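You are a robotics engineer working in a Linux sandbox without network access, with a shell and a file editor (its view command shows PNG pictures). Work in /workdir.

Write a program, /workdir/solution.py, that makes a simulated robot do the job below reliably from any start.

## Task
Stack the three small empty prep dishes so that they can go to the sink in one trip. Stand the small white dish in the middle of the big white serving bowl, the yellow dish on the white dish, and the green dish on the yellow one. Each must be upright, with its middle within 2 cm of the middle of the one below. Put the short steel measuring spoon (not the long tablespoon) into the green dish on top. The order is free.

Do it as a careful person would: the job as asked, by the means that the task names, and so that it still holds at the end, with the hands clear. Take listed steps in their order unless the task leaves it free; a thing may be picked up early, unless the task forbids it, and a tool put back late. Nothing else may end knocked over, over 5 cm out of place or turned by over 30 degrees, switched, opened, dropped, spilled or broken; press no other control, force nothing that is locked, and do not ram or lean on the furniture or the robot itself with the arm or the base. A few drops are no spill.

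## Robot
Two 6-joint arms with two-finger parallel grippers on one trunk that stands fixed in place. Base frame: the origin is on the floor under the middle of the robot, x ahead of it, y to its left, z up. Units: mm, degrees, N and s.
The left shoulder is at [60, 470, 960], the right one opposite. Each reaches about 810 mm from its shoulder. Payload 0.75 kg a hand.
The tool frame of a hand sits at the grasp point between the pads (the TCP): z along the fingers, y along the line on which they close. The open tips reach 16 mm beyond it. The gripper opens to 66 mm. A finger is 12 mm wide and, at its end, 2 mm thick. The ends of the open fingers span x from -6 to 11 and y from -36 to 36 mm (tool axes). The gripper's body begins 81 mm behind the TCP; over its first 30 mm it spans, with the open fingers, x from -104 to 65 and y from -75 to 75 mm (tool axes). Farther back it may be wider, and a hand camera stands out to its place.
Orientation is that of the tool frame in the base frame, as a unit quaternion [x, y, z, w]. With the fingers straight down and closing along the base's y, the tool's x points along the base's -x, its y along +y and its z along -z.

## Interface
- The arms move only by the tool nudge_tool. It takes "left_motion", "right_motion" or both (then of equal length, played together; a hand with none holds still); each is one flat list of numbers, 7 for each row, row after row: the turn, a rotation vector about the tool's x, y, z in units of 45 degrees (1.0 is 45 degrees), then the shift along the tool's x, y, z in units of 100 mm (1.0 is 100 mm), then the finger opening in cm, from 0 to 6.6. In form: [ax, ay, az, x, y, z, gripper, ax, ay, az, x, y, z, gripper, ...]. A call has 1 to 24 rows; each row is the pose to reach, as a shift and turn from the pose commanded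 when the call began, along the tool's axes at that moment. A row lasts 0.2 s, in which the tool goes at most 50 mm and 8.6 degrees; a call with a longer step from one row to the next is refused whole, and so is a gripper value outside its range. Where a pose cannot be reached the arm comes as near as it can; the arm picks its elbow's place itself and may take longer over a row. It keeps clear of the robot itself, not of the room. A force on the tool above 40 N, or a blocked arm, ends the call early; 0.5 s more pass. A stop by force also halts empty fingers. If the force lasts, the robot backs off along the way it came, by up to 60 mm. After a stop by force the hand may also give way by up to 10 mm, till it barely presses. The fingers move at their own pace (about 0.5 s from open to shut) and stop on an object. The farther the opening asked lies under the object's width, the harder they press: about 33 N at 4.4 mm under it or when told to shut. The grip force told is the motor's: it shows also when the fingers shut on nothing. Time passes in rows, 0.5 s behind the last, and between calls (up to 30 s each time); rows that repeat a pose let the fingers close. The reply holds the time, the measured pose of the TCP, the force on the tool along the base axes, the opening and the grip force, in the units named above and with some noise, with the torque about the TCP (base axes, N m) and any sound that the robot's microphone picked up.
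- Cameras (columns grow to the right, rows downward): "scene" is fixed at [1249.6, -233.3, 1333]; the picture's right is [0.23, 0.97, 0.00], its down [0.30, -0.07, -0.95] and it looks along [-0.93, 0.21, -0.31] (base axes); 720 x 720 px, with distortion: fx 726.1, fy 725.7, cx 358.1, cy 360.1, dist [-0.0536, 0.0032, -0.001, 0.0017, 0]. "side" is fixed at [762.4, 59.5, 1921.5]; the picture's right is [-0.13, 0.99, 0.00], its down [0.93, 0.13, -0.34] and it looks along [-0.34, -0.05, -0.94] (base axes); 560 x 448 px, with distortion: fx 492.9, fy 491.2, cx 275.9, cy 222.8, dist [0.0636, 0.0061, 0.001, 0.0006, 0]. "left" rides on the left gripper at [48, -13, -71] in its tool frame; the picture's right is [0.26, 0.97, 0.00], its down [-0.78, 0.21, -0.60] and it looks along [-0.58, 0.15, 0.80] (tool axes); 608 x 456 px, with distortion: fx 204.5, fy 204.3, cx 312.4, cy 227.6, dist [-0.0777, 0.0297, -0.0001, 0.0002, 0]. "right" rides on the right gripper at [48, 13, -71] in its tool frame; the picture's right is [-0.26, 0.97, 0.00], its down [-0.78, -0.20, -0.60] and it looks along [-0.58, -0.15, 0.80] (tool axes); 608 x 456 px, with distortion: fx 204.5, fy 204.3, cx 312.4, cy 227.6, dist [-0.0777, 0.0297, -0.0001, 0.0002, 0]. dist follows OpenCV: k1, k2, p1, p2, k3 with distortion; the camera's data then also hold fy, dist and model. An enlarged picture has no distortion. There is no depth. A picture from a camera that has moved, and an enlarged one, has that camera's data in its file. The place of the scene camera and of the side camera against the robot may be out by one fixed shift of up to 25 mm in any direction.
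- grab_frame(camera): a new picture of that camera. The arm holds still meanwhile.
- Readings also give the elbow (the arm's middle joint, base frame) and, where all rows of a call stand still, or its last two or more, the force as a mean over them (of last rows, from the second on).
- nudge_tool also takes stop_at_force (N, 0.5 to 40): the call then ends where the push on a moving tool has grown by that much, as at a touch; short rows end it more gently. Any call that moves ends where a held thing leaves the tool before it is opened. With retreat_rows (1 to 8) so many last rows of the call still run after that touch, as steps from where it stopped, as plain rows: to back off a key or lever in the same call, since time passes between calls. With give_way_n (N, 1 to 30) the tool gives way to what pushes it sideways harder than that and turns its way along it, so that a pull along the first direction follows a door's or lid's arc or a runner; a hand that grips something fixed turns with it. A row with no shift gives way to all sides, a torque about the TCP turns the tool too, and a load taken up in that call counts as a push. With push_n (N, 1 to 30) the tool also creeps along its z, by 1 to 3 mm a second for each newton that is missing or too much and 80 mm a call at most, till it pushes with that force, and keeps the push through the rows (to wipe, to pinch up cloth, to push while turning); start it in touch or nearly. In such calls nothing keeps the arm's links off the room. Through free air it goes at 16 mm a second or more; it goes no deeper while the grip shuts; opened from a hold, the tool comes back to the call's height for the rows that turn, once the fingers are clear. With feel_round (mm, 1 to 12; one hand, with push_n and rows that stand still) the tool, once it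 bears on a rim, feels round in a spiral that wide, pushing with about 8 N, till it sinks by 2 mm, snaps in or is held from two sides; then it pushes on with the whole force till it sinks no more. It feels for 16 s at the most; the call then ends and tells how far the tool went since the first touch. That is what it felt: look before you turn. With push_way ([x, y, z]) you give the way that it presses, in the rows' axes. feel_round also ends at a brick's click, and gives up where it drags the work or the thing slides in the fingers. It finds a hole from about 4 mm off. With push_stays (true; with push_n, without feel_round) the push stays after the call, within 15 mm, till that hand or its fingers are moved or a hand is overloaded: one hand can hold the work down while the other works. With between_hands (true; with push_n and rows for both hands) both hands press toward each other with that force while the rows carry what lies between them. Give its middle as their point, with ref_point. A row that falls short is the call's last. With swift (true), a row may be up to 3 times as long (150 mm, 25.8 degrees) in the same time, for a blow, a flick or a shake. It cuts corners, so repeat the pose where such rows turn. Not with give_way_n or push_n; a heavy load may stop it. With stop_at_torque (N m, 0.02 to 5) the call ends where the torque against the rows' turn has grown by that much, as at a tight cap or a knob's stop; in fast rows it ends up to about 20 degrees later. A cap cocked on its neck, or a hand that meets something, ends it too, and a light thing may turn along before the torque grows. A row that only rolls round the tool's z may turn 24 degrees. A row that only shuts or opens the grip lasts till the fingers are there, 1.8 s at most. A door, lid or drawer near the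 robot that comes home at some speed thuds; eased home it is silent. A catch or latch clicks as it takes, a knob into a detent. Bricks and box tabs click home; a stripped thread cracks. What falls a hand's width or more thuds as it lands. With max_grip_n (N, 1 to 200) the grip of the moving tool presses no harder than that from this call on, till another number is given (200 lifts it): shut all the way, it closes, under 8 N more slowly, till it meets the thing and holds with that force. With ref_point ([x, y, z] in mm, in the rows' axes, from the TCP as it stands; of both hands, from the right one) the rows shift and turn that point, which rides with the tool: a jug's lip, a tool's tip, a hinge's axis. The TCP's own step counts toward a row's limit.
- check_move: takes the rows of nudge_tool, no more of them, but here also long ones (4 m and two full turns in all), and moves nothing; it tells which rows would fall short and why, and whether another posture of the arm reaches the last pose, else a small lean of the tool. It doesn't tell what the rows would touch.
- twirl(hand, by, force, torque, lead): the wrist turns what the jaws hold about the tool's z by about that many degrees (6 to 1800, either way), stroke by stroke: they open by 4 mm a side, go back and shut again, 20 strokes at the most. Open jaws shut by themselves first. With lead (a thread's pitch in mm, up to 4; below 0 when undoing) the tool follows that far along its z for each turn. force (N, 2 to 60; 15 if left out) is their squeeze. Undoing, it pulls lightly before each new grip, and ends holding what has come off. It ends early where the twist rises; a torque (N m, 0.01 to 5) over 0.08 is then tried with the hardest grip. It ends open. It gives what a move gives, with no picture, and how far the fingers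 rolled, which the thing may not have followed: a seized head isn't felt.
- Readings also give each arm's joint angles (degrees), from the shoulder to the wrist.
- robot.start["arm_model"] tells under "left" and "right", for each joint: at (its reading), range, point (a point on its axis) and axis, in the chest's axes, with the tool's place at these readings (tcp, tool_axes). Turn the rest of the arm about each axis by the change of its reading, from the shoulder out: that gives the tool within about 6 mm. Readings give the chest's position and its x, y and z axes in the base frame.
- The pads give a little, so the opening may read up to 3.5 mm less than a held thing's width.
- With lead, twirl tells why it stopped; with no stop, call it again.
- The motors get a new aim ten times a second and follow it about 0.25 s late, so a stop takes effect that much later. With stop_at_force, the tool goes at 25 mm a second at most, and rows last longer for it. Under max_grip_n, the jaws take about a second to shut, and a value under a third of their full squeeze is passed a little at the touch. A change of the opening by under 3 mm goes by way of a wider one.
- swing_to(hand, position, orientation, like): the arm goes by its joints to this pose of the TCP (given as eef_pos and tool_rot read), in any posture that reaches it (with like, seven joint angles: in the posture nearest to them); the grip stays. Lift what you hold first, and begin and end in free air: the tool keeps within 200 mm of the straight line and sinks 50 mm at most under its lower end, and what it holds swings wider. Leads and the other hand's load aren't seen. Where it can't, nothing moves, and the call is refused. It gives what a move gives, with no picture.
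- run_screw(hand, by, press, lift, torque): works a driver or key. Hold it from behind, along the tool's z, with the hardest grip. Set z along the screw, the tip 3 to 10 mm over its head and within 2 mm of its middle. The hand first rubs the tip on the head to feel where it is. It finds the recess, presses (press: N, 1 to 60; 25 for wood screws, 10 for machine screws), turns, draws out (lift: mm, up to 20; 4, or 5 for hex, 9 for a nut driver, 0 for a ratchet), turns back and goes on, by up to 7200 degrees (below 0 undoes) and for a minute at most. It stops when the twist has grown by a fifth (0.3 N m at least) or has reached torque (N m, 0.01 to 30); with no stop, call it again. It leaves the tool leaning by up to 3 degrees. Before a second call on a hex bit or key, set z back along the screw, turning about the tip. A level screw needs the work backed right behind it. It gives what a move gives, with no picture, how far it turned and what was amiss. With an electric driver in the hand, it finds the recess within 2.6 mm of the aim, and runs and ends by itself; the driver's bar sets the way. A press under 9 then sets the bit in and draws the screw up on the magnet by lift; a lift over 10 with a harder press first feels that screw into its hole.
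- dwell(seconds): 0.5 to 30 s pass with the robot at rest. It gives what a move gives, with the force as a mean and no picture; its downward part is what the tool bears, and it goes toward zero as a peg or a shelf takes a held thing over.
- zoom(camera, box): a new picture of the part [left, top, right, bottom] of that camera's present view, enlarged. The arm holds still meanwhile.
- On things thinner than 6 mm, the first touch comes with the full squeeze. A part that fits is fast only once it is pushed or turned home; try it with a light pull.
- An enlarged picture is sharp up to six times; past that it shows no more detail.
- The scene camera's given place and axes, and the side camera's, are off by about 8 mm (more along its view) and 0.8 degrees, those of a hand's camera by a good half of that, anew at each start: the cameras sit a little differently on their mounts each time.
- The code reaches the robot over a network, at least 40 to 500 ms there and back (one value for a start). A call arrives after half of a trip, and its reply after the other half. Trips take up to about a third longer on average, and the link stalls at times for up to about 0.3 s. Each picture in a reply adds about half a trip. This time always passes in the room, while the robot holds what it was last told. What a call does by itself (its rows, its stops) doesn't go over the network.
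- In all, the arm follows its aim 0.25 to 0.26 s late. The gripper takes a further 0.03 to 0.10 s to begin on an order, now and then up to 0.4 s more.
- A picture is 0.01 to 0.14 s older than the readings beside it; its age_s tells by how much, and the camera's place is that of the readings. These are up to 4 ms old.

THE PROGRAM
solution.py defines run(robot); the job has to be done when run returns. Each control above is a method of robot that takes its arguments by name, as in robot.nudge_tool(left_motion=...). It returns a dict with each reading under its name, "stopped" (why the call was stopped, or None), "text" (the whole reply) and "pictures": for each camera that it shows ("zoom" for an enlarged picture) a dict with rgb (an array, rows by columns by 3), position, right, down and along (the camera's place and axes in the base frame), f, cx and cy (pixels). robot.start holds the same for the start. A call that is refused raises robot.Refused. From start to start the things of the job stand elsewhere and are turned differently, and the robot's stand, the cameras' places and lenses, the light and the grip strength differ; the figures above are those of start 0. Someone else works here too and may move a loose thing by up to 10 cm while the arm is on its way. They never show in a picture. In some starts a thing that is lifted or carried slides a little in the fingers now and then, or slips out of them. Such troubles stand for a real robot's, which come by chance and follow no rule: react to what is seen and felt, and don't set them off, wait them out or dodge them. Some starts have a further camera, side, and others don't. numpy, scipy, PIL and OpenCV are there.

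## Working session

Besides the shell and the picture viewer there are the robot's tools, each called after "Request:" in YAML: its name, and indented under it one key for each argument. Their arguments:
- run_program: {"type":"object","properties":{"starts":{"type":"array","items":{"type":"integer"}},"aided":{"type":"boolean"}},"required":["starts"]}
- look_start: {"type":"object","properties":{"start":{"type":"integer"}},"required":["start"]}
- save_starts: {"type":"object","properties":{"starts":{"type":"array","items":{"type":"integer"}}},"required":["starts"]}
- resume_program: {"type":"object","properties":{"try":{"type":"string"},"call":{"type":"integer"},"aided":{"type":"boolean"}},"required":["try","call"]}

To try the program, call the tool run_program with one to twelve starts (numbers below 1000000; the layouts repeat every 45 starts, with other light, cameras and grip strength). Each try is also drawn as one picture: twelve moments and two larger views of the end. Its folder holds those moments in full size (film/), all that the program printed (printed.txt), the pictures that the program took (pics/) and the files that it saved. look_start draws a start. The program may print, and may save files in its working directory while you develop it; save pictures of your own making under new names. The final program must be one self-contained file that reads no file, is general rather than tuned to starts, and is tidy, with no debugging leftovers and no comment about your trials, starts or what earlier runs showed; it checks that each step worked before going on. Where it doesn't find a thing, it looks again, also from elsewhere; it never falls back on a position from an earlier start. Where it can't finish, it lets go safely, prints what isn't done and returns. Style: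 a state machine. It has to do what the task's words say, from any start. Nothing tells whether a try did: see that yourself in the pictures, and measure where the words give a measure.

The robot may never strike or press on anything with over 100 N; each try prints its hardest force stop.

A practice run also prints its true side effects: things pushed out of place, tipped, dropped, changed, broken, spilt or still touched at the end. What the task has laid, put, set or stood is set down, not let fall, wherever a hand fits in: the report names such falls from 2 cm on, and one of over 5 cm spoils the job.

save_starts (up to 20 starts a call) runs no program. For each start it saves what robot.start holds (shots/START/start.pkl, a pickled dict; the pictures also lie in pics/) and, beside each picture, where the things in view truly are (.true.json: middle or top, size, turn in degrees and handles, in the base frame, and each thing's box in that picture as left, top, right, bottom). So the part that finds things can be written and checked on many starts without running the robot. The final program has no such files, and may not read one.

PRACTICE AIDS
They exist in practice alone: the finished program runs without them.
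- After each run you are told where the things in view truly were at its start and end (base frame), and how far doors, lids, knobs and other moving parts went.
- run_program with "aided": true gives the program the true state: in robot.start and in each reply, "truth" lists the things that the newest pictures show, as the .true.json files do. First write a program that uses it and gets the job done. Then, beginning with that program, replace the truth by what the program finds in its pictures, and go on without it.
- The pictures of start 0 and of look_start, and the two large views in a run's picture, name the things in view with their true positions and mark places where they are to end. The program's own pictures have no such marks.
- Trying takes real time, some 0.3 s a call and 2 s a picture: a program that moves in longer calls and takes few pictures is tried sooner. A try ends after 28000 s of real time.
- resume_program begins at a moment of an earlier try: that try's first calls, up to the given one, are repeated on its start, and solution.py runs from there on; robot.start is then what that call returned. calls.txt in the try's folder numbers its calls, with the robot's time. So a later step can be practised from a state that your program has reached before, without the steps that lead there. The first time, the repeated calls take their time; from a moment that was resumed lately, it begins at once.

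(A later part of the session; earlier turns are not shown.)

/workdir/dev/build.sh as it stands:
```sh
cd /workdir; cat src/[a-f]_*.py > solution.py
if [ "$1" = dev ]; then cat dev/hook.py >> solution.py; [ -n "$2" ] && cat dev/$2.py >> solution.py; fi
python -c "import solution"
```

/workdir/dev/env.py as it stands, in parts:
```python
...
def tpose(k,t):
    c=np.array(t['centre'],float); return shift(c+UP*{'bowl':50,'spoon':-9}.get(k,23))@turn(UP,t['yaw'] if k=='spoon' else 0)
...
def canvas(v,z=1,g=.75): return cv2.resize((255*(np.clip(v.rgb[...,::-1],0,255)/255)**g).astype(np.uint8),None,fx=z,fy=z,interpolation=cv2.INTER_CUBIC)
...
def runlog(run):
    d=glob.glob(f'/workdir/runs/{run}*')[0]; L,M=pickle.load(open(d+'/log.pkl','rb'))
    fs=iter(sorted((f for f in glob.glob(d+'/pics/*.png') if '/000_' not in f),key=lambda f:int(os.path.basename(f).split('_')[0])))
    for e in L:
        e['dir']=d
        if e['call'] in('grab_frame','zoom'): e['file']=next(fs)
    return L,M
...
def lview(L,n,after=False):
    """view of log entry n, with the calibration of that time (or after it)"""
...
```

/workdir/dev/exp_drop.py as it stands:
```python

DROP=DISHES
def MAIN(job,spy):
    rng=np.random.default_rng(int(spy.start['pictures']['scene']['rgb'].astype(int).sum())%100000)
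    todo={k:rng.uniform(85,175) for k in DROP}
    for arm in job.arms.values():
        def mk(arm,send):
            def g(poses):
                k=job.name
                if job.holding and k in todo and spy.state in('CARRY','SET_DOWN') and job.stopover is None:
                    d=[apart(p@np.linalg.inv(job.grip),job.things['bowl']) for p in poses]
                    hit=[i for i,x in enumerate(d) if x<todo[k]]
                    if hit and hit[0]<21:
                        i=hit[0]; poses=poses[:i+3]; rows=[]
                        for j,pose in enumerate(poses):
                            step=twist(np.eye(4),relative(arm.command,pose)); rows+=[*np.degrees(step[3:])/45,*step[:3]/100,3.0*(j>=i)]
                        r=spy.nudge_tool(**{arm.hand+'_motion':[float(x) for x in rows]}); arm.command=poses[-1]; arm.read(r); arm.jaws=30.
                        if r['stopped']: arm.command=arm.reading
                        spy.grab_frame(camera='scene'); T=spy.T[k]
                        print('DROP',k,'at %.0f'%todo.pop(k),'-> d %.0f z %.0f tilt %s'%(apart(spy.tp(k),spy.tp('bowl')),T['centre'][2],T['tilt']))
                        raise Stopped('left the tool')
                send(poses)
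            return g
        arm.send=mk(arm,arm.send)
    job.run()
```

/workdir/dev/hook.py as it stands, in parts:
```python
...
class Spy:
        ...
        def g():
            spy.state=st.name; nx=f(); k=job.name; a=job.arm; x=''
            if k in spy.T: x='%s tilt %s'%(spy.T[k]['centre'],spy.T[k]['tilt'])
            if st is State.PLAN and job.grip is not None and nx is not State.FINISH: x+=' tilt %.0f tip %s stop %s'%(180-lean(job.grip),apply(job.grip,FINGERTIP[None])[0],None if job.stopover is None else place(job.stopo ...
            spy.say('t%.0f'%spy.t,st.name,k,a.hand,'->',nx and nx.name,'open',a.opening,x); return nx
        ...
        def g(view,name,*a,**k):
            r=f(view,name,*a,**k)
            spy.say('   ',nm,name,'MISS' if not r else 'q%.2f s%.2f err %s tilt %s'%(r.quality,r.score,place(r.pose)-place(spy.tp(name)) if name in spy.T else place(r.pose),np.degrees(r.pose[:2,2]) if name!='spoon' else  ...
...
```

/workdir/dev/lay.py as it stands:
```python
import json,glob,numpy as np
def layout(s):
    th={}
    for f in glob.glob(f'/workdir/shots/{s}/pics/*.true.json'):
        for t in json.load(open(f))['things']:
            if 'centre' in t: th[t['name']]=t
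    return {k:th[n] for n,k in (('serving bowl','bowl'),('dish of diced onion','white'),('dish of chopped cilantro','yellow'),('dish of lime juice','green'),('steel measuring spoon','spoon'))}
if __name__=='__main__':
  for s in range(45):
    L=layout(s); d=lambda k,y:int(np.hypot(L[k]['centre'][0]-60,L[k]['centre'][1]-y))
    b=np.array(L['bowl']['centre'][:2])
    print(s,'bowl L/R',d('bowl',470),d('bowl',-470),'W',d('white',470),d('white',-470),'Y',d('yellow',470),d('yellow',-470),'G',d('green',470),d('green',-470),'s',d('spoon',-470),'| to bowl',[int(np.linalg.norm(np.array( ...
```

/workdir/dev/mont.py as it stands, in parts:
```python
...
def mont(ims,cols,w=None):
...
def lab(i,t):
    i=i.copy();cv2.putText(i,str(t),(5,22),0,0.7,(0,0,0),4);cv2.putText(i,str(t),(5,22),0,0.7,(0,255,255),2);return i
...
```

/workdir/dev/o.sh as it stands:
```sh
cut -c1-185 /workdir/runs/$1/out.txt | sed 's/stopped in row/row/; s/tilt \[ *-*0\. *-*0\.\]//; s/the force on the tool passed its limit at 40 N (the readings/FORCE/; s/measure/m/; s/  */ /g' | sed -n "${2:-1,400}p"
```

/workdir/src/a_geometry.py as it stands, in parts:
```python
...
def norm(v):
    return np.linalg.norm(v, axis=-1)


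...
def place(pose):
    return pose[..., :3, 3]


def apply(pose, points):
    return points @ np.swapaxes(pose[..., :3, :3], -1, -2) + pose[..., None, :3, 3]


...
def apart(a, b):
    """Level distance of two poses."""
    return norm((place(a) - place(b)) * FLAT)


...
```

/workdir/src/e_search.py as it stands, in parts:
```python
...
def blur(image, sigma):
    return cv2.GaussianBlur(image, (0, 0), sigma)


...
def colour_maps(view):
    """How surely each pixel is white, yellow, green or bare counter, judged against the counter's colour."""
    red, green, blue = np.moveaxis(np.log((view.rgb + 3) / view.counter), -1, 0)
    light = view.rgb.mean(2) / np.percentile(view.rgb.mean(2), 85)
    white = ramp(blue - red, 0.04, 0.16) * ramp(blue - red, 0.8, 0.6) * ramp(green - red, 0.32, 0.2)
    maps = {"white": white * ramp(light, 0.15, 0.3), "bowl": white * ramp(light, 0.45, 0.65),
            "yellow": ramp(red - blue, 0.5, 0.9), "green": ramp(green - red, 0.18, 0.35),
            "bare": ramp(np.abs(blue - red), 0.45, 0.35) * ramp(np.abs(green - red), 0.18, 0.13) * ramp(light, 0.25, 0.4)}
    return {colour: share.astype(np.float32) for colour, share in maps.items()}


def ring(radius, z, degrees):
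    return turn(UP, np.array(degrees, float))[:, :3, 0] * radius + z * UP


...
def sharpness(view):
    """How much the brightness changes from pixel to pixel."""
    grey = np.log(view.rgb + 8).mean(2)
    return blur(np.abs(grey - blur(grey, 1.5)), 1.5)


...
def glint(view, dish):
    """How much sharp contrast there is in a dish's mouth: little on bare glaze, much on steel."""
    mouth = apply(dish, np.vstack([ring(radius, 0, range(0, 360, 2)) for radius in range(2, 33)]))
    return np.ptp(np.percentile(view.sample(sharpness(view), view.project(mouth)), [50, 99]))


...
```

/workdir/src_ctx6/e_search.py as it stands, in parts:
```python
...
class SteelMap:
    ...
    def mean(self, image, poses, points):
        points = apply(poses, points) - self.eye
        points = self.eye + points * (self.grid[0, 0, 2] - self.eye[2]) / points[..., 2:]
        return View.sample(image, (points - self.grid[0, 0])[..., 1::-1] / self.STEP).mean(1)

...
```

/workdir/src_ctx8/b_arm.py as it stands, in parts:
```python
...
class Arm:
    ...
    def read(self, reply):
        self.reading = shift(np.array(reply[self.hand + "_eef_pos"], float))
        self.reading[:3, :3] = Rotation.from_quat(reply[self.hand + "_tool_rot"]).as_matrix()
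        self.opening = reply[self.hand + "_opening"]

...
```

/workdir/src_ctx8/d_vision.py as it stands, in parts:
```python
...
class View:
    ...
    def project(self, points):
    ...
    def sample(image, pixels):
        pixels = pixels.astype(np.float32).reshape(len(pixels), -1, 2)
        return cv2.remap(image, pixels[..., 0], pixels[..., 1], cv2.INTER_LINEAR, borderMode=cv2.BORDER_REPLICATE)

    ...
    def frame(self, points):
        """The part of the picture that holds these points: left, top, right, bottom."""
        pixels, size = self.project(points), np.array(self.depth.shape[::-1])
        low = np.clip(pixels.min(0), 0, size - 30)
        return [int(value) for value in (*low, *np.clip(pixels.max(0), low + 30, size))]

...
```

View /tmp/g.png

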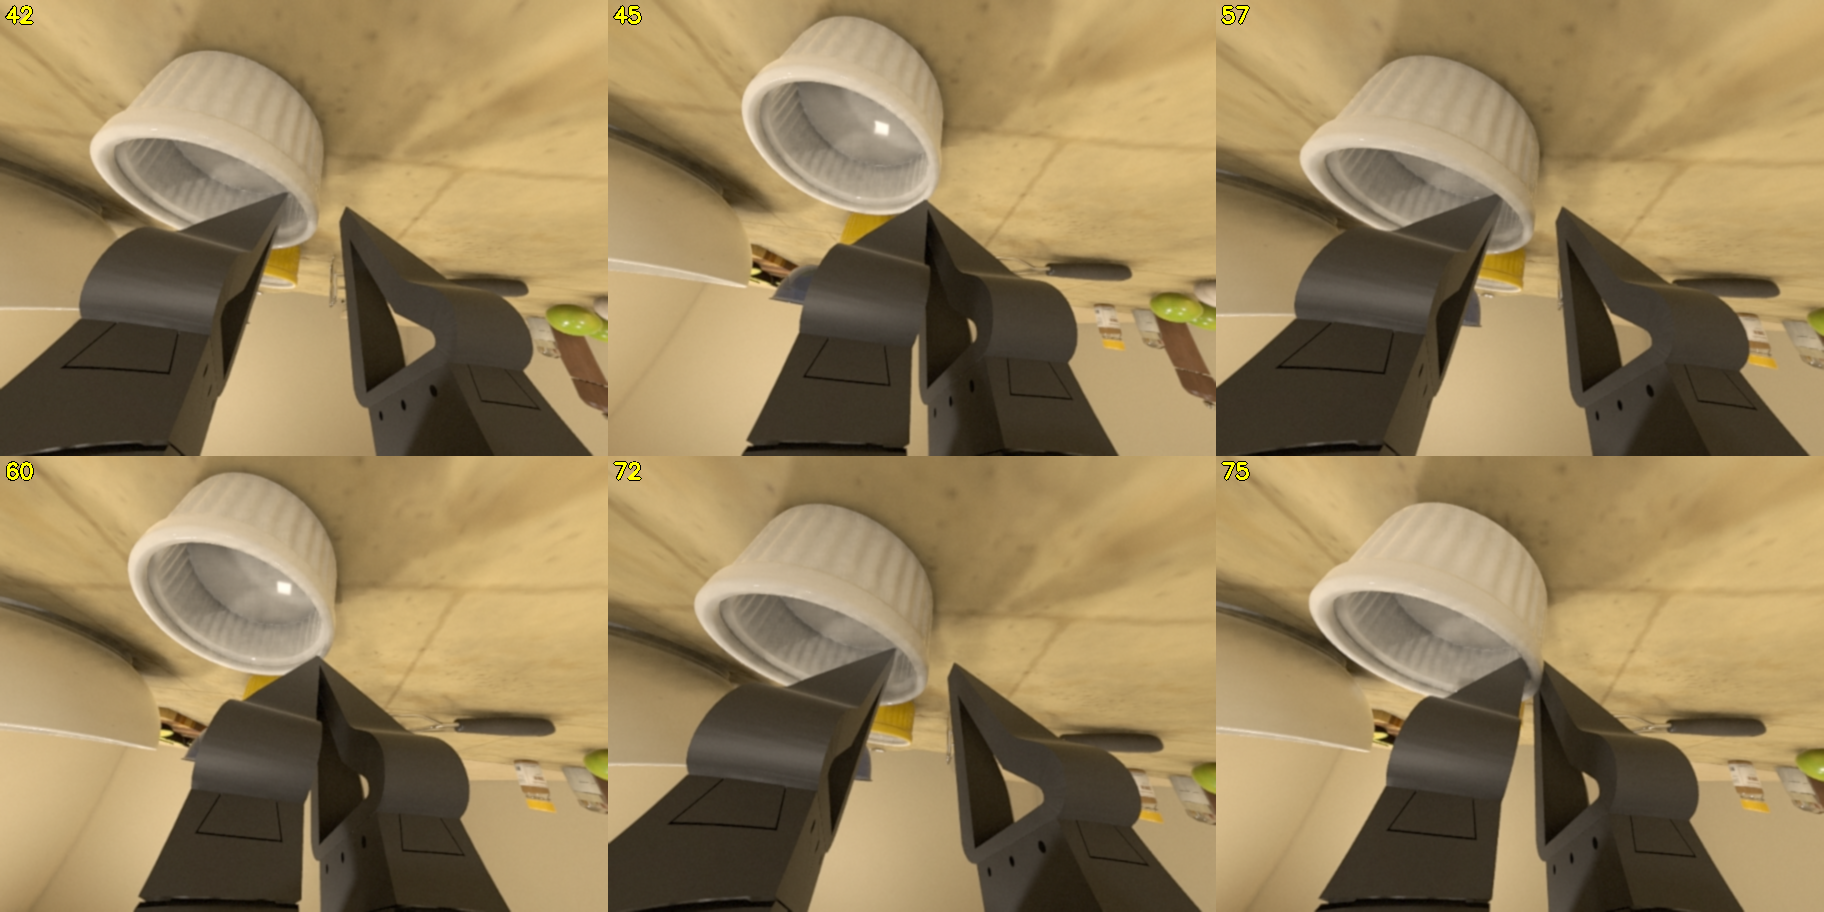

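```bash
cd /workdir; sed -i 's/todo={k:rng.uniform(85,175) for k in DROP}/todo={k:rng.uniform(60,150) for k in DROP}/; s/^DROP=DISHES/DROP=("white","green")/' dev/exp_drop.py; sh dev/build.sh dev exp_drop; tail -25 solution.py | head -6
```

```text
DROP=("white","green")
def MAIN(job,spy):
    rng=np.random.default_rng(int(spy.start['pictures']['scene']['rgb'].astype(int).sum())%100000)
    todo={k:rng.uniform(60,150) for k in DROP}
    for arm in job.arms.values():
```

Request:
run_program:
  starts: [213,214,215,216,217,218,219,220]
  aided: true

```text
start 213: the program ran to its end; ended at 227 s after 76 calls; force stops 0; side effects: onion dish tipped; onion dish was dropped, not set down; picture: runs/026_start213/film.png
truly, at the start (base frame, mm): dish of diced onion middle [317.0, 185.0, 933.0], turned -107.0 degrees; serving bowl top [468.0, -50.0, 918.0], turned -90.0 degrees; dish of chopped cilantro middle [605.0, 158.0, 933.0], turned -25.0 degrees; dish of lime juice middle [484.0, -345.0, 933.0], turned 136.0 degrees; steel measuring spoon middle [337.0, -277.0, 919.0], turned 74.0 degrees; serving bowl middle [468.0, -50.0, 960.0], turned -90.0 degrees; potato masher middle [618.0, 370.0, 940.0], turned -90.0 degrees; garlic bulb middle [600.0, 630.0, 936.0], turned -90.0 degrees; second worktop cupboard drawer middle [485.0, 385.0, 761.0], slid to 0.0 (shut 0.0, open 340.0)
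truly, at the end (base frame, mm): dish of diced onion middle [475.0, -54.0, 941.0], turned 114.0 degrees; serving bowl top [469.0, -51.0, 918.0], turned -90.0 degrees; dish of chopped cilantro middle [605.0, 158.0, 933.0], turned -25.0 degrees; dish of lime juice middle [484.0, -345.0, 933.0], turned 136.0 degrees; steel measuring spoon middle [337.0, -277.0, 919.0], turned 74.0 degrees
truly, parts that move: second worktop cupboard drawer slides from 0 (shut) to 340 (open) mm: 0 at the start, 0 to 0 on the way, 0 at the end
DROP white at 66 -> d 7 z 941 tilt 180
SET_DOWN: left the tool
The white is not to be seen.
Not in place: white, yellow, green, spoon

start 214: the program ran to its end; ended at 176 s after 69 calls; force stops 0; side effects: onion dish was dropped, not set down; picture: runs/026_start214/film.png
truly, at the start (base frame, mm): dish of diced onion middle [323.0, 292.0, 933.0], turned 125.0 degrees; serving bowl top [385.0, 24.0, 918.0], turned 175.0 degrees; dish of chopped cilantro middle [593.0, 220.0, 933.0], turned -24.0 degrees; dish of lime juice middle [469.0, -240.0, 933.0], turned 59.0 degrees; steel measuring spoon middle [294.0, -281.0, 919.0], turned 120.0 degrees; serving bowl middle [385.0, 24.0, 960.0], turned 175.0 degrees
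truly, at the end (base frame, mm): dish of diced onion middle [382.0, 36.0, 941.0], turned 104.0 degrees; serving bowl top [385.0, 24.0, 918.0], turned 175.0 degrees; dish of chopped cilantro middle [593.0, 220.0, 933.0], turned -24.0 degrees; dish of lime juice middle [469.0, -240.0, 933.0], turned 59.0 degrees; steel measuring spoon middle [294.0, -281.0, 919.0], turned 120.0 degrees; potato masher middle [560.0, 428.0, 940.0], turned -90.0 degrees
truly, parts that move: third worktop cupboard drawer slides from 0 (shut) to 340 (open) mm: 0 at the start, 0 to 0 on the way, 0 at the end
DROP white at 74 -> d 12 z 941 tilt 0
CARRY: left the tool
The white is not to be seen.
Not in place: white, yellow, green, spoon

start 215: the program ran to its end; ended at 231 s after 89 calls; force stops 0; side effects: none; picture: runs/026_start215/film.png
truly, at the start (base frame, mm): dish of diced onion middle [391.0, 425.0, 933.0], turned 112.0 degrees; serving bowl top [410.0, 105.0, 918.0], turned -90.0 degrees; dish of chopped cilantro middle [604.0, 311.0, 933.0], turned -62.0 degrees; dish of lime juice middle [614.0, -165.0, 933.0], turned -156.0 degrees; steel measuring spoon middle [463.0, -132.0, 919.0], turned -2.0 degrees; serving bowl middle [410.0, 105.0, 960.0], turned -90.0 degrees
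truly, at the end (base frame, mm): dish of diced onion middle [406.0, 90.0, 941.0], turned 46.0 degrees; serving bowl top [410.0, 105.0, 918.0], turned -90.0 degrees; dish of chopped cilantro middle [604.0, 311.0, 933.0], turned -62.0 degrees; dish of lime juice middle [614.0, -165.0, 933.0], turned -156.0 degrees; steel measuring spoon middle [463.0, -132.0, 919.0], turned -2.0 degrees; potato masher middle [560.0, 525.0, 940.0], turned -90.0 degrees
CARRY: stopped in row 9 (left hand): the held thing left the tool; the commanded pose is now the measured one
DROP white at 74 -> d 16 z 941 tilt 0
CARRY: left the tool
The white is not to be seen.
Not in place: white, yellow, green, spoon

start 216: the program ran to its end; ended at 524 s after 289 calls; force stops 1, the hardest at 40 N; side effects: none; picture: runs/026_start216/film.png
truly, at the start (base frame, mm): dish of diced onion middle [409.0, 299.0, 933.0], turned 104.0 degrees; serving bowl top [399.0, -16.0, 918.0], turned -6.0 degrees; dish of chopped cilantro middle [583.0, 207.0, 933.0], turned -86.0 degrees; dish of lime juice middle [523.0, -346.0, 933.0], turned -30.0 degrees; steel measuring spoon middle [415.0, -235.0, 919.0], turned -83.0 degrees; serving bowl middle [399.0, -16.0, 960.0], turned -6.0 degrees
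truly, at the end (base frame, mm): dish of diced onion middle [396.0, -2.0, 941.0], turned -105.0 degrees; serving bowl top [399.0, -17.0, 918.0], turned -6.0 degrees; dish of chopped cilantro middle [389.0, 9.0, 987.0], turned -140.0 degrees; dish of lime juice middle [386.0, 16.0, 1033.0], turned -67.0 degrees; steel measuring spoon middle [417.0, 23.0, 1047.0], turned -151.0 degrees; potato masher middle [560.0, 397.0, 940.0], turned -90.0 degrees
DROP white at 121 -> d 155 z 955 tilt 76
CARRY: left the tool
APPROACH: stopped in row 3 (left hand): the force on the tool passed its limit at 40 N (the readings are from after the stop); the commanded pose is now the measured one
DROP green at 74 -> d 71 z 983 tilt 42
CARRY: left the tool
The dishes are stacked and the spoon is in the green one.

start 217: the program ran to its end; ended at 205 s after 77 calls; force stops 0; side effects: onion dish tipped; onion dish was dropped, not set down; picture: runs/026_start217/film.png
truly, at the start (base frame, mm): dish of diced onion middle [421.0, 289.0, 933.0], turned 1.0 degrees; serving bowl top [402.0, 13.0, 918.0], turned 180.0 degrees; dish of chopped cilantro middle [610.0, 151.0, 933.0], turned 152.0 degrees; dish of lime juice middle [665.0, -224.0, 933.0], turned 78.0 degrees; steel measuring spoon middle [379.0, -204.0, 919.0], turned -169.0 degrees; serving bowl middle [402.0, 13.0, 960.0], turned 180.0 degrees
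truly, at the end (base frame, mm): dish of diced onion middle [418.0, -10.0, 962.0], turned 34.0 degrees; serving bowl top [402.0, 13.0, 918.0], turned 180.0 degrees; dish of chopped cilantro middle [610.0, 151.0, 933.0], turned 152.0 degrees; dish of lime juice middle [665.0, -224.0, 933.0], turned 78.0 degrees; steel measuring spoon middle [379.0, -204.0, 919.0], turned -169.0 degrees; potato masher middle [560.0, 408.0, 940.0], turned -90.0 degrees
DROP white at 70 -> d 28 z 962 tilt 87
CARRY: left the tool
The white is not to be seen.
Not in place: white, yellow, green, spoon

start 218: the program ran to its end; ended at 184 s after 68 calls; force stops 0; side effects: onion dish tipped; onion dish was dropped, not set down; picture: runs/026_start218/film.png
truly, at the start (base frame, mm): dish of diced onion middle [417.0, 328.0, 933.0], turned 1.0 degrees; serving bowl top [356.0, 82.0, 918.0], turned -178.0 degrees; dish of chopped cilantro middle [544.0, 226.0, 933.0], turned 91.0 degrees; dish of lime juice middle [511.0, -212.0, 933.0], turned -160.0 degrees; steel measuring spoon middle [435.0, -333.0, 919.0], turned 177.0 degrees; serving bowl middle [356.0, 82.0, 960.0], turned -178.0 degrees
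truly, at the end (base frame, mm): dish of diced onion middle [341.0, 76.0, 962.0], turned -26.0 degrees; serving bowl top [356.0, 82.0, 918.0], turned -178.0 degrees; dish of chopped cilantro middle [544.0, 226.0, 933.0], turned 91.0 degrees; dish of lime juice middle [511.0, -212.0, 933.0], turned -160.0 degrees; steel measuring spoon middle [435.0, -333.0, 919.0], turned 177.0 degrees; potato masher middle [560.0, 447.0, 940.0], turned -90.0 degrees
DROP white at 111 -> d 16 z 962 tilt 87
CARRY: left the tool
The white is not to be seen.
Not in place: white, yellow, green, spoon

start 219: the program ran to its end; ended at 546 s after 254 calls; force stops 0; side effects: none; picture: runs/026_start219/film.png
truly, at the start (base frame, mm): dish of diced onion middle [319.0, 310.0, 933.0], turned -123.0 degrees; serving bowl top [410.0, 51.0, 918.0], turned -90.0 degrees; dish of chopped cilantro middle [626.0, 264.0, 933.0], turned -111.0 degrees; dish of lime juice middle [514.0, -183.0, 933.0], turned 173.0 degrees; steel measuring spoon middle [340.0, -266.0, 919.0], turned 34.0 degrees; serving bowl middle [410.0, 51.0, 960.0], turned -90.0 degrees
truly, at the end (base frame, mm): dish of diced onion middle [406.0, 47.0, 941.0], turned 149.0 degrees; serving bowl top [404.0, 46.0, 918.0], turned -98.0 degrees; dish of chopped cilantro middle [399.0, 55.0, 987.0], turned -109.0 degrees; dish of lime juice middle [392.0, 59.0, 1033.0], turned -166.0 degrees; steel measuring spoon middle [410.0, 25.0, 1048.0], turned 120.0 degrees; potato masher middle [560.0, 471.0, 940.0], turned -90.0 degrees
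truly, parts that move: third worktop cupboard drawer slides from 0 (shut) to 340 (open) mm: 0 at the start, 0 to 0 on the way, 0 at the end; fourth worktop cupboard drawer slides from 0 (shut) to 340 (open) mm: 0 at the start, 0 to 0 on the way, 0 at the end
DROP white at 128 -> d 157 z 954 tilt 87
CARRY: left the tool
DROP green at 145 -> d 155 z 954 tilt 87
CARRY: left the tool
SET_DOWN: stopped in row 7 (right hand): the held thing left the tool; the commanded pose is now the measured one
The spoon is not to be seen.
Not in place: spoon

start 220: the program ran to its end; ended at 412 s after 204 calls; force stops 0; side effects: none; picture: runs/026_start220/film.png
truly, at the start (base frame, mm): dish of diced onion middle [481.0, 272.0, 933.0], turned -2.0 degrees; serving bowl top [535.0, 16.0, 918.0], turned 5.0 degrees; dish of chopped cilantro middle [607.0, 228.0, 933.0], turned 149.0 degrees; dish of lime juice middle [691.0, -187.0, 933.0], turned 70.0 degrees; steel measuring spoon middle [464.0, -230.0, 919.0], turned -149.0 degrees; kitchen scale tare button middle [364.0, 975.0, 929.0], slid to -0.0 (shut 0.0, open 2.0)
truly, at the end (base frame, mm): dish of diced onion middle [496.0, 16.0, 941.0], turned 10.0 degrees; serving bowl top [495.0, 15.0, 918.0], turned 8.0 degrees; dish of chopped cilantro middle [491.0, 20.0, 987.0], turned 138.0 degrees; dish of lime juice middle [484.0, 20.0, 1033.0], turned 88.0 degrees; steel measuring spoon middle [489.0, 47.0, 1046.0], turned -93.0 degrees
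truly, parts that move: kitchen scale tare button slides from 0 (shut) to 2 (open) mm: -0 at the start, -0 to -0 on the way, -0 at the end; third worktop cupboard drawer slides from 0 (shut) to 340 (open) mm: 0 at the start, 0 to 0 on the way, 0 at the end
DROP white at 86 -> d 15 z 941 tilt 0
CARRY: left the tool
DROP green at 83 -> d 118 z 1033 tilt 0
CARRY: left the tool
The dishes are stacked and the spoon is in the green one.
```

```bash
cd /workdir; export OMP_NUM_THREADS=1; sh dev/o.sh 026_start219 | grep -B7 -A12 "TEXT row 7" | cut -c1-170; python - <<'E'
exec(open('/workdir/dev/env.py').read())
ims=[]
L,M=runlog('026_start219')
i=[e['n'] for e in L if 'left the tool' in (e['r'].get('stopped') or '')][-1]
for e in [e for e in L[i-3:] if 'file' in e][:4]: ims.append(lab(cv2.resize(canvas(lview(L,e['n'])),(456,342)),'219 %d'%e['n']))
for run in('213','214','215','217','218','220'):
    L,M=runlog('026_start'+run)
    i=[e['n'] for e in L if e['state']=='RECOVER'][-1 if run!='220' else 0]
    for e in [e for e in L[i:] if 'file' in e][:2]: ims.append(lab(cv2.resize(canvas(lview(L,e['n'])),(456,342)),'%s %d %s'%(run,e['n'],e['state'])))
cv2.imwrite('/tmp/g.png',mont(ims,4))
E
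```

```text
188 held True open 0.9 tip [-28.4 -10.3 8.5] tilt 86 err [5.4 1.3 3.5] [-44.2 1.8] 49
188 stack q0.84 s0.70 change [1.6 6.2 4.2] tilt [-1.2 -1.9]
188 t384 CARRY spoon right -> SET_DOWN open 0.9 [393.0, 41.0, 1134.0] tilt 49
190 held True open 0.9 tip [-28.4 -10.3 8.5] tilt 86 err [ 5.7 0.7 -0.1] [-44.5 1.1] 50
190 support green True change [0.3 0.5 1. ] rel [-5.4 -4.9 1.6]
192 held True open 0.9 tip [-28.4 -10.3 8.5] tilt 86 err [ 4.9 1.3 -0.1] [-44.5 0.5] 51
192 support green True change [ 1. -1.1 -0.7] rel [-3.6 -6.5 0.9]
194 TEXT row 7 (right hand): the held thing left the tool; the commanded pose is now the [429.0, 64.2, 1118.2] [-13.7, -11.7, -7.9] []
198 t402 RECOVER spoon right -> INSPECT open 22.0 [410.0, 25.0, 1048.0] tilt 24
201 refind bowl q0.95 s0.79 err [ 1. -5.9 -1. ] [ 0.2 2. -0.5]
201 m green q0.62 s0.56 err [-0.6 -9.2 0. ] [ 0.2 2. -0.5]
202 glint 0.048
202 t409 INSPECT spoon right -> LOCATE open 66.0 [410.0, 25.0, 1048.0] tilt 24
208 find spoon MISS 
212 find spoon MISS 
212 t432 LOCATE spoon left -> LOCATE open 66.0 [410.0, 25.0, 1048.0] tilt 24
217 find spoon MISS 
220 find spoon MISS 
225 find spoon MISS 
229 find spoon MISS 
```

View /tmp/g.png

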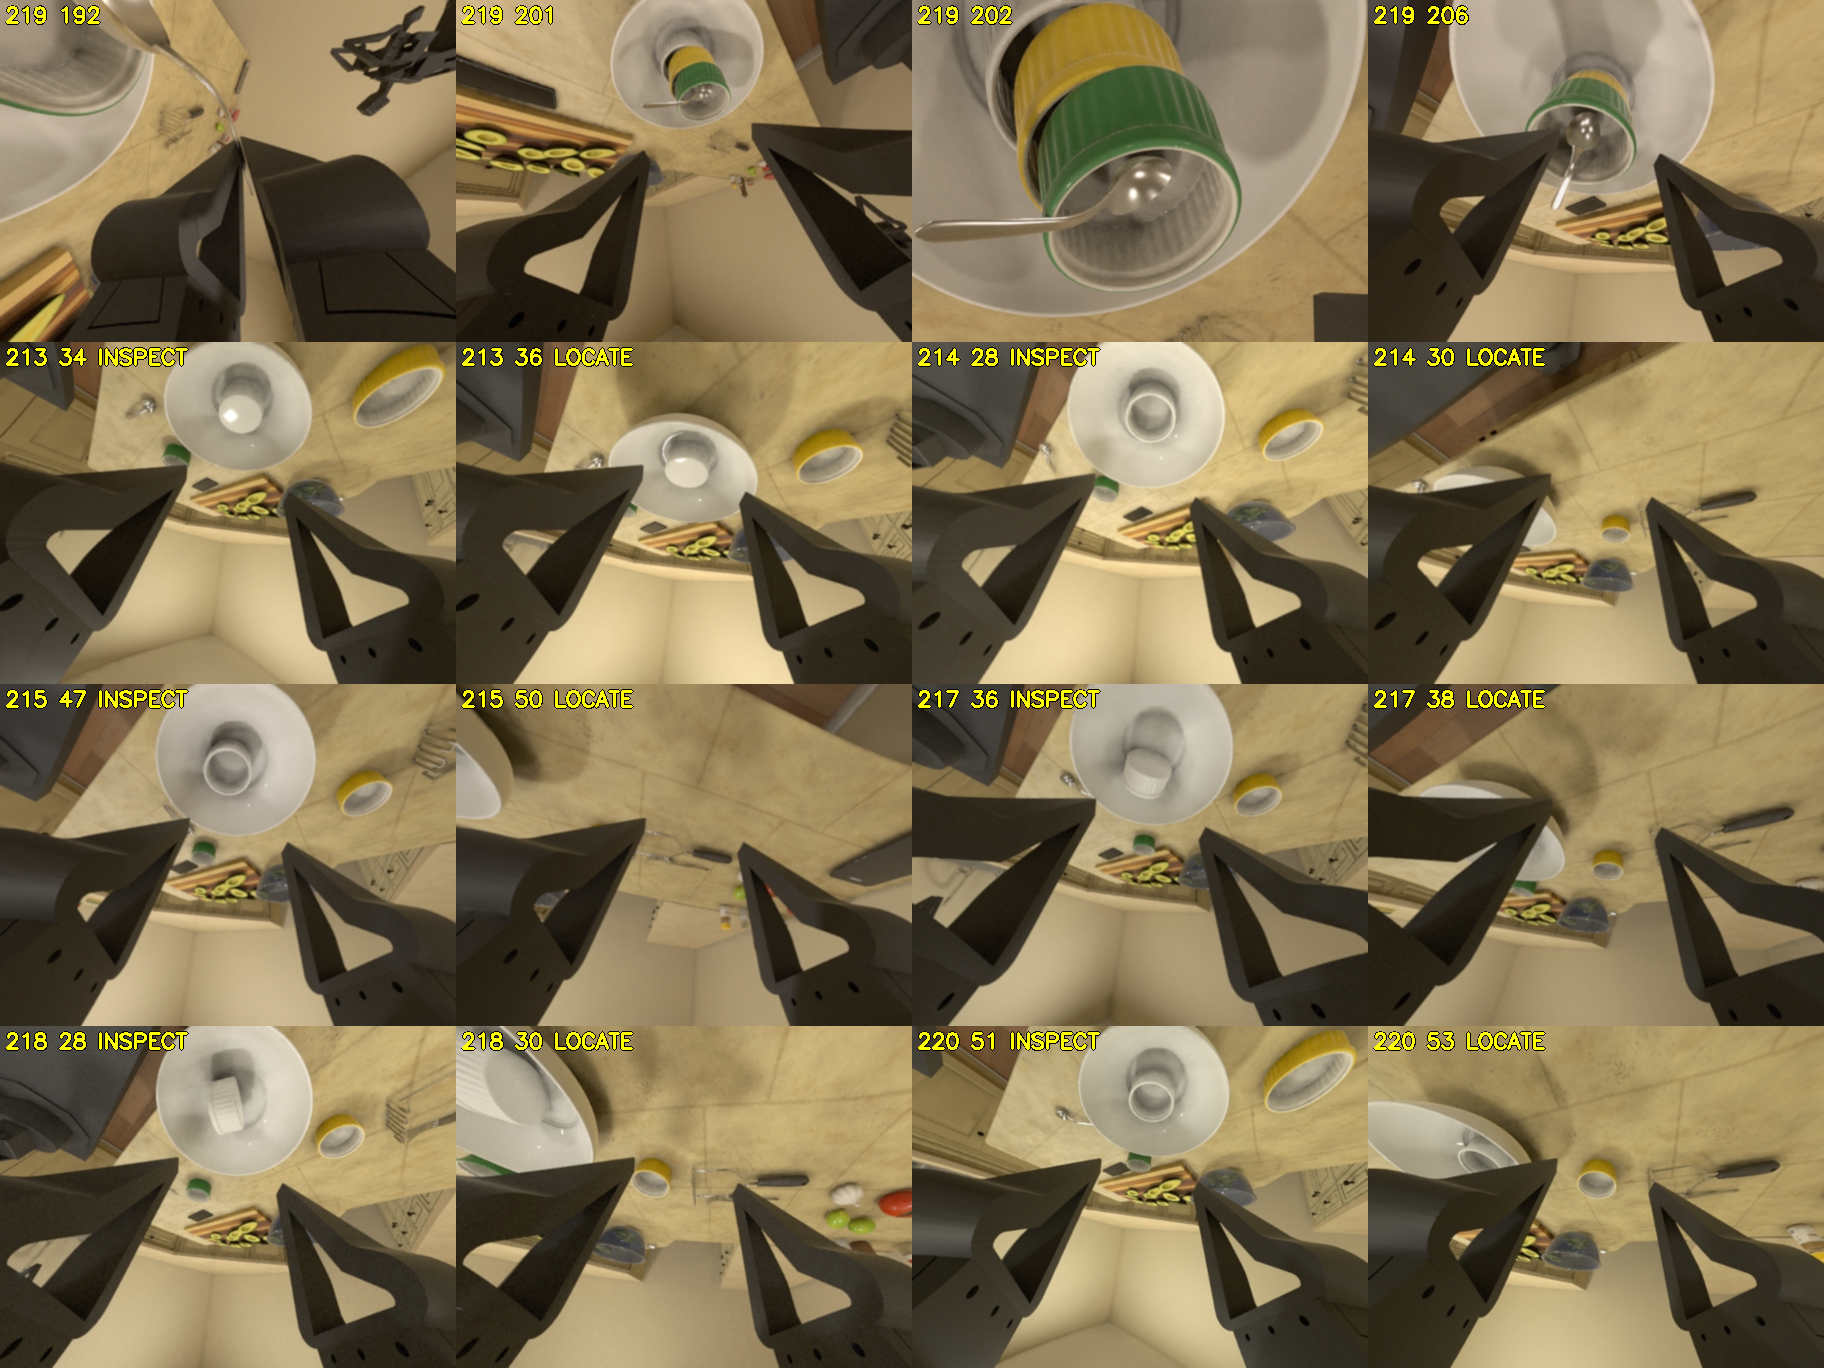

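```bash
cd /workdir; export OMP_NUM_THREADS=1; cat > dev/tglint3.py <<'E'
exec(open('/workdir/dev/env.py').read())
R=[]
for d in sorted(glob.glob('/workdir/runs/0[2-9]*')):
    b=os.path.basename(d)
    if not os.path.exists(d+'/log.pkl') or b[:3] in('021','022','023'): continue
    L,M=runlog(b)
    for e in L:
        if e['call']=='zoom' and e['state']=='INSPECT' and 'spoon' in e['T']:
            v=lview(L,e['n']); g=e['things']['green']; sp=tpose('spoon',e['T']['spoon']); inside=apart(sp,g)<60 and sp[2,3]>1010
            mouth=apply(g,np.vstack([ring(r,0,range(0,360,2)) for r in range(2,33)])); px=v.project(mouth)
            s=v.sample(sharpness(v),px); grey=np.log(v.rgb+8).mean(2)
            s2=v.sample(blur(np.abs(grey-blur(grey,3)),2),px); s3=v.sample(blur(np.abs(blur(grey,1)-blur(grey,6)),2),px)
            R.append((b[-3:],e['n'],inside,*[np.ptp(np.percentile(x,[50,99])) for x in(s,s2,s3)]))
for k in(3,4,5):
    print(k,'in',[(r[0],round(r[k],3)) for r in sorted(R,key=lambda r:r[k]) if r[2]][:6],sum(r[2] for r in R))
    print(k,'out',[(r[0],round(r[k],3)) for r in sorted(R,key=lambda r:-r[k]) if not r[2]][:6],sum(not r[2] for r in R))
E
python dev/tglint3.py | sed 's/np.float64//g; s/np.float32//g'; cat dev/tglint2.py
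```

```text
3 in [('219', (0.048)), ('201', (0.091)), ('211', (0.095)), ('209', (0.103)), ('185', (0.104)), ('188', (0.108))] 28
3 out [('198', (0.026)), ('198', (0.025)), ('212', (0.023))] 3
4 in [('219', (0.103)), ('190', (0.163)), ('211', (0.167)), ('188', (0.167)), ('204', (0.171)), ('209', (0.19))] 28
4 out [('198', (0.055)), ('198', (0.053)), ('212', (0.043))] 3
5 in [('219', (0.189)), ('190', (0.198)), ('211', (0.206)), ('209', (0.208)), ('181', (0.229)), ('182', (0.235))] 28
5 out [('198', (0.099)), ('198', (0.097)), ('212', (0.083))] 3
exec(open('/workdir/dev/env.py').read())
for d in sorted(glob.glob('/workdir/runs/018*')+glob.glob('/workdir/runs/019*')+glob.glob('/workdir/runs/02*')):
    if not os.path.exists(d+'/log.pkl'): continue
    L,M=runlog(os.path.basename(d))
    Z=[e for e in L if e['call']=='zoom' and e['state']=='INSPECT']
    out=[]
    for e in Z[:1]+Z[-1:]:
        v=lview(L,e['n']); dish=e['things']['green']
        mouth = apply(dish, np.vstack([ring(radius, 0, range(0, 360, 2)) for radius in range(2, 33, 1)]))
        s=v.sample(sharpness(v), v.project(mouth))
        b=v.sample(v.rgb.mean(2), v.project(mouth))
        out.append('G%.3f '%glint(v,dish)+'%d %s p90 %.3f p95 %.3f p99 %.3f hi %.2f'%(e['n'],v.rgb.shape[:2],*np.percentile(s,[90,95,99]),np.percentile(b,99.5)/np.percentile(b,70)))
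    print(d[-3:],' | '.join(out))
```

```bash
cd /workdir; export OMP_NUM_THREADS=1; cat > /tmp/t.py <<'E'
exec(open('/workdir/dev/env.py').read())
R=[]
for d in sorted(glob.glob('/workdir/runs/01[6-9]*')+glob.glob('/workdir/runs/02[0456]*')):
    b=os.path.basename(d)
    if not os.path.exists(d+'/log.pkl'): continue
    try: L,M=runlog(b)
    except Exception: continue
    for i,e in enumerate(L[:-1]):
        if e['call']=='grab_frame' and e['state']=='INSPECT' and e['name']=='green' and L[i+1]['name']=='spoon' and 'mis' in e:
            v=lview(L,e['n'],True); g=L[i+1]['things']['green']
            px=v.project(apply(g,np.vstack([ring(r,0,range(0,360,2)) for r in range(2,33)]))); x=v.sample(v.rgb.mean(2),px)
            l,t,r,bb=v.frame(place(g)+ring(60,0,range(0,360,30)))
            R.append((glint(v,g),lab(cv2.resize(canvas(v)[t:bb,l:r],(170,170),interpolation=cv2.INTER_CUBIC),'%s %.3f'%(b[-3:],glint(v,g)))))
R.sort(key=lambda r:-r[0]); print(len(R)); cv2.imwrite('/tmp/g.png',mont([r[1] for r in R[:30]],10))
E
python /tmp/t.py
```

```text
49
```

View /tmp/g.png

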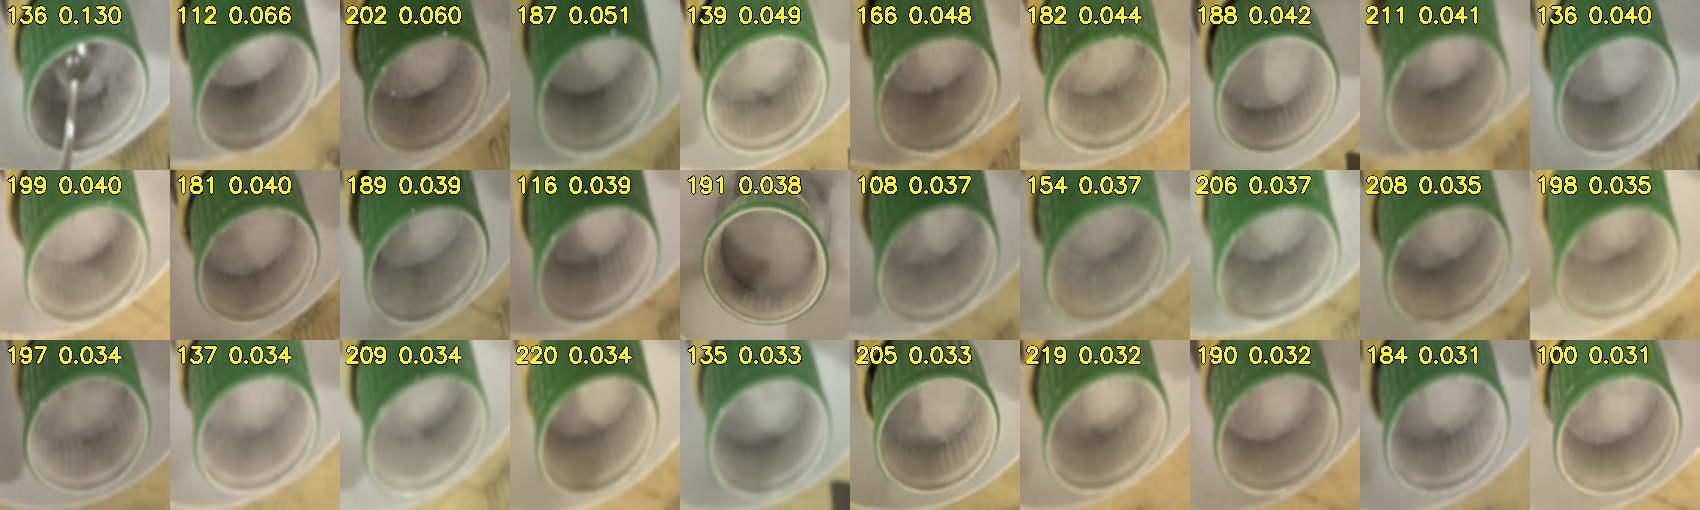

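```bash
cd /workdir; export OMP_NUM_THREADS=1; cat > /tmp/t.py <<'E'
exec(open('/workdir/dev/env.py').read())
def g2(view,dish,a,b,c,p):
    grid=np.stack(np.broadcast_arrays(*np.ogrid[-40:40:0.4,-40:40:0.4],0.),-1)
    grey=np.log(view.sample(view.rgb,view.project(apply(dish,grid)))+8).mean(2)
    x=blur(np.abs(blur(grey,a)-blur(grey,b)),c)[norm(grid)<30]
    return np.ptp(np.percentile(x,[50,p]))
V=[]
for d in sorted(glob.glob('/workdir/runs/01[6-9]*')+glob.glob('/workdir/runs/02[0456]*')):
    b=os.path.basename(d)
    if not os.path.exists(d+'/log.pkl'): continue
    try: L,M=runlog(b)
    except Exception: continue
    for i,e in enumerate(L[:-1]):
        if 'mis' not in e or e['state']!='INSPECT' or 'spoon' not in e['T']: continue
        if e['call']=='grab_frame' and e['name']=='green' and L[i+1]['name']=='spoon': v=lview(L,e['n'],True); g=L[i+1]['things']['green']
        elif e['call']=='zoom': v=lview(L,e['n']); g=e['things']['green']
        else: continue
        sp=tpose('spoon',e['T']['spoon']); V.append((b[-3:]+e['call'][0],v,g,apart(sp,g)<60 and sp[2,3]>1010))
for prm in((1,4,2,99),(1,6,2,99),(1.5,6,3,99),(1.5,6,3,98),(2,8,4,98),(1,4,4,97)):
    R=sorted((round(float(g2(v,g,*prm)),3),t,s) for t,v,g,s in V)
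    print(prm,'in',[r[:2] for r in R if r[2]][:4],'out',[r[:2] for r in R if not r[2]][::-1][:4],'outz',[r[0] for r in R if not r[2] and r[1][-1]=='z'])
E
python /tmp/t.py
```

```text
(1, 4, 2, 99) in [(0.116, '136g'), (0.148, '211z'), (0.156, '190z'), (0.175, '209z')] out [(0.058, '170z'), (0.051, '167z'), (0.048, '198z'), (0.047, '167z')] outz [0.031, 0.032, 0.032, 0.035, 0.036, 0.041, 0.042, 0.042, 0.043, 0.045, 0.046, 0.046, 0.047, 0.048, 0.051, 0.058]
(1, 6, 2, 99) in [(0.203, '211z'), (0.222, '182z'), (0.223, '136g'), (0.223, '190z')] out [(0.083, '170z'), (0.083, '135z'), (0.081, '167z'), (0.077, '202g')] outz [0.05, 0.053, 0.053, 0.062, 0.062, 0.064, 0.066, 0.067, 0.069, 0.072, 0.072, 0.073, 0.076, 0.081, 0.083, 0.083]
(1.5, 6, 3, 99) in [(0.154, '211z'), (0.16, '182z'), (0.171, '209z'), (0.176, '190z')] out [(0.068, '135z'), (0.067, '139z'), (0.065, '167z'), (0.064, '202g')] outz [0.039, 0.042, 0.042, 0.05, 0.052, 0.052, 0.053, 0.056, 0.06, 0.061, 0.061, 0.062, 0.062, 0.065, 0.067, 0.068]
(1.5, 6, 3, 98) in [(0.133, '211z'), (0.136, '182z'), (0.136, '209z'), (0.143, '190z')] out [(0.052, '202g'), (0.051, '170z'), (0.049, '191g'), (0.048, '112g')] outz [0.031, 0.034, 0.036, 0.038, 0.038, 0.039, 0.039, 0.04, 0.041, 0.041, 0.041, 0.042, 0.043, 0.044, 0.047, 0.051]
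(2, 8, 4, 98) in [(0.116, '182z'), (0.135, '209z'), (0.14, '211z'), (0.149, '139z')] out [(0.068, '112g'), (0.067, '135z'), (0.066, '202g'), (0.064, '191g')] outz [0.041, 0.045, 0.046, 0.049, 0.049, 0.05, 0.051, 0.052, 0.052, 0.052, 0.053, 0.056, 0.056, 0.058, 0.062, 0.067]
(1, 4, 4, 97) in [(0.073, '136g'), (0.086, '190z'), (0.089, '211z'), (0.096, '205z')] out [(0.034, '170z'), (0.027, '167z'), (0.025, '212z'), (0.025, '167z')] outz [0.015, 0.015, 0.016, 0.017, 0.019, 0.019, 0.02, 0.021, 0.022, 0.023, 0.024, 0.025, 0.025, 0.025, 0.027, 0.034]
```

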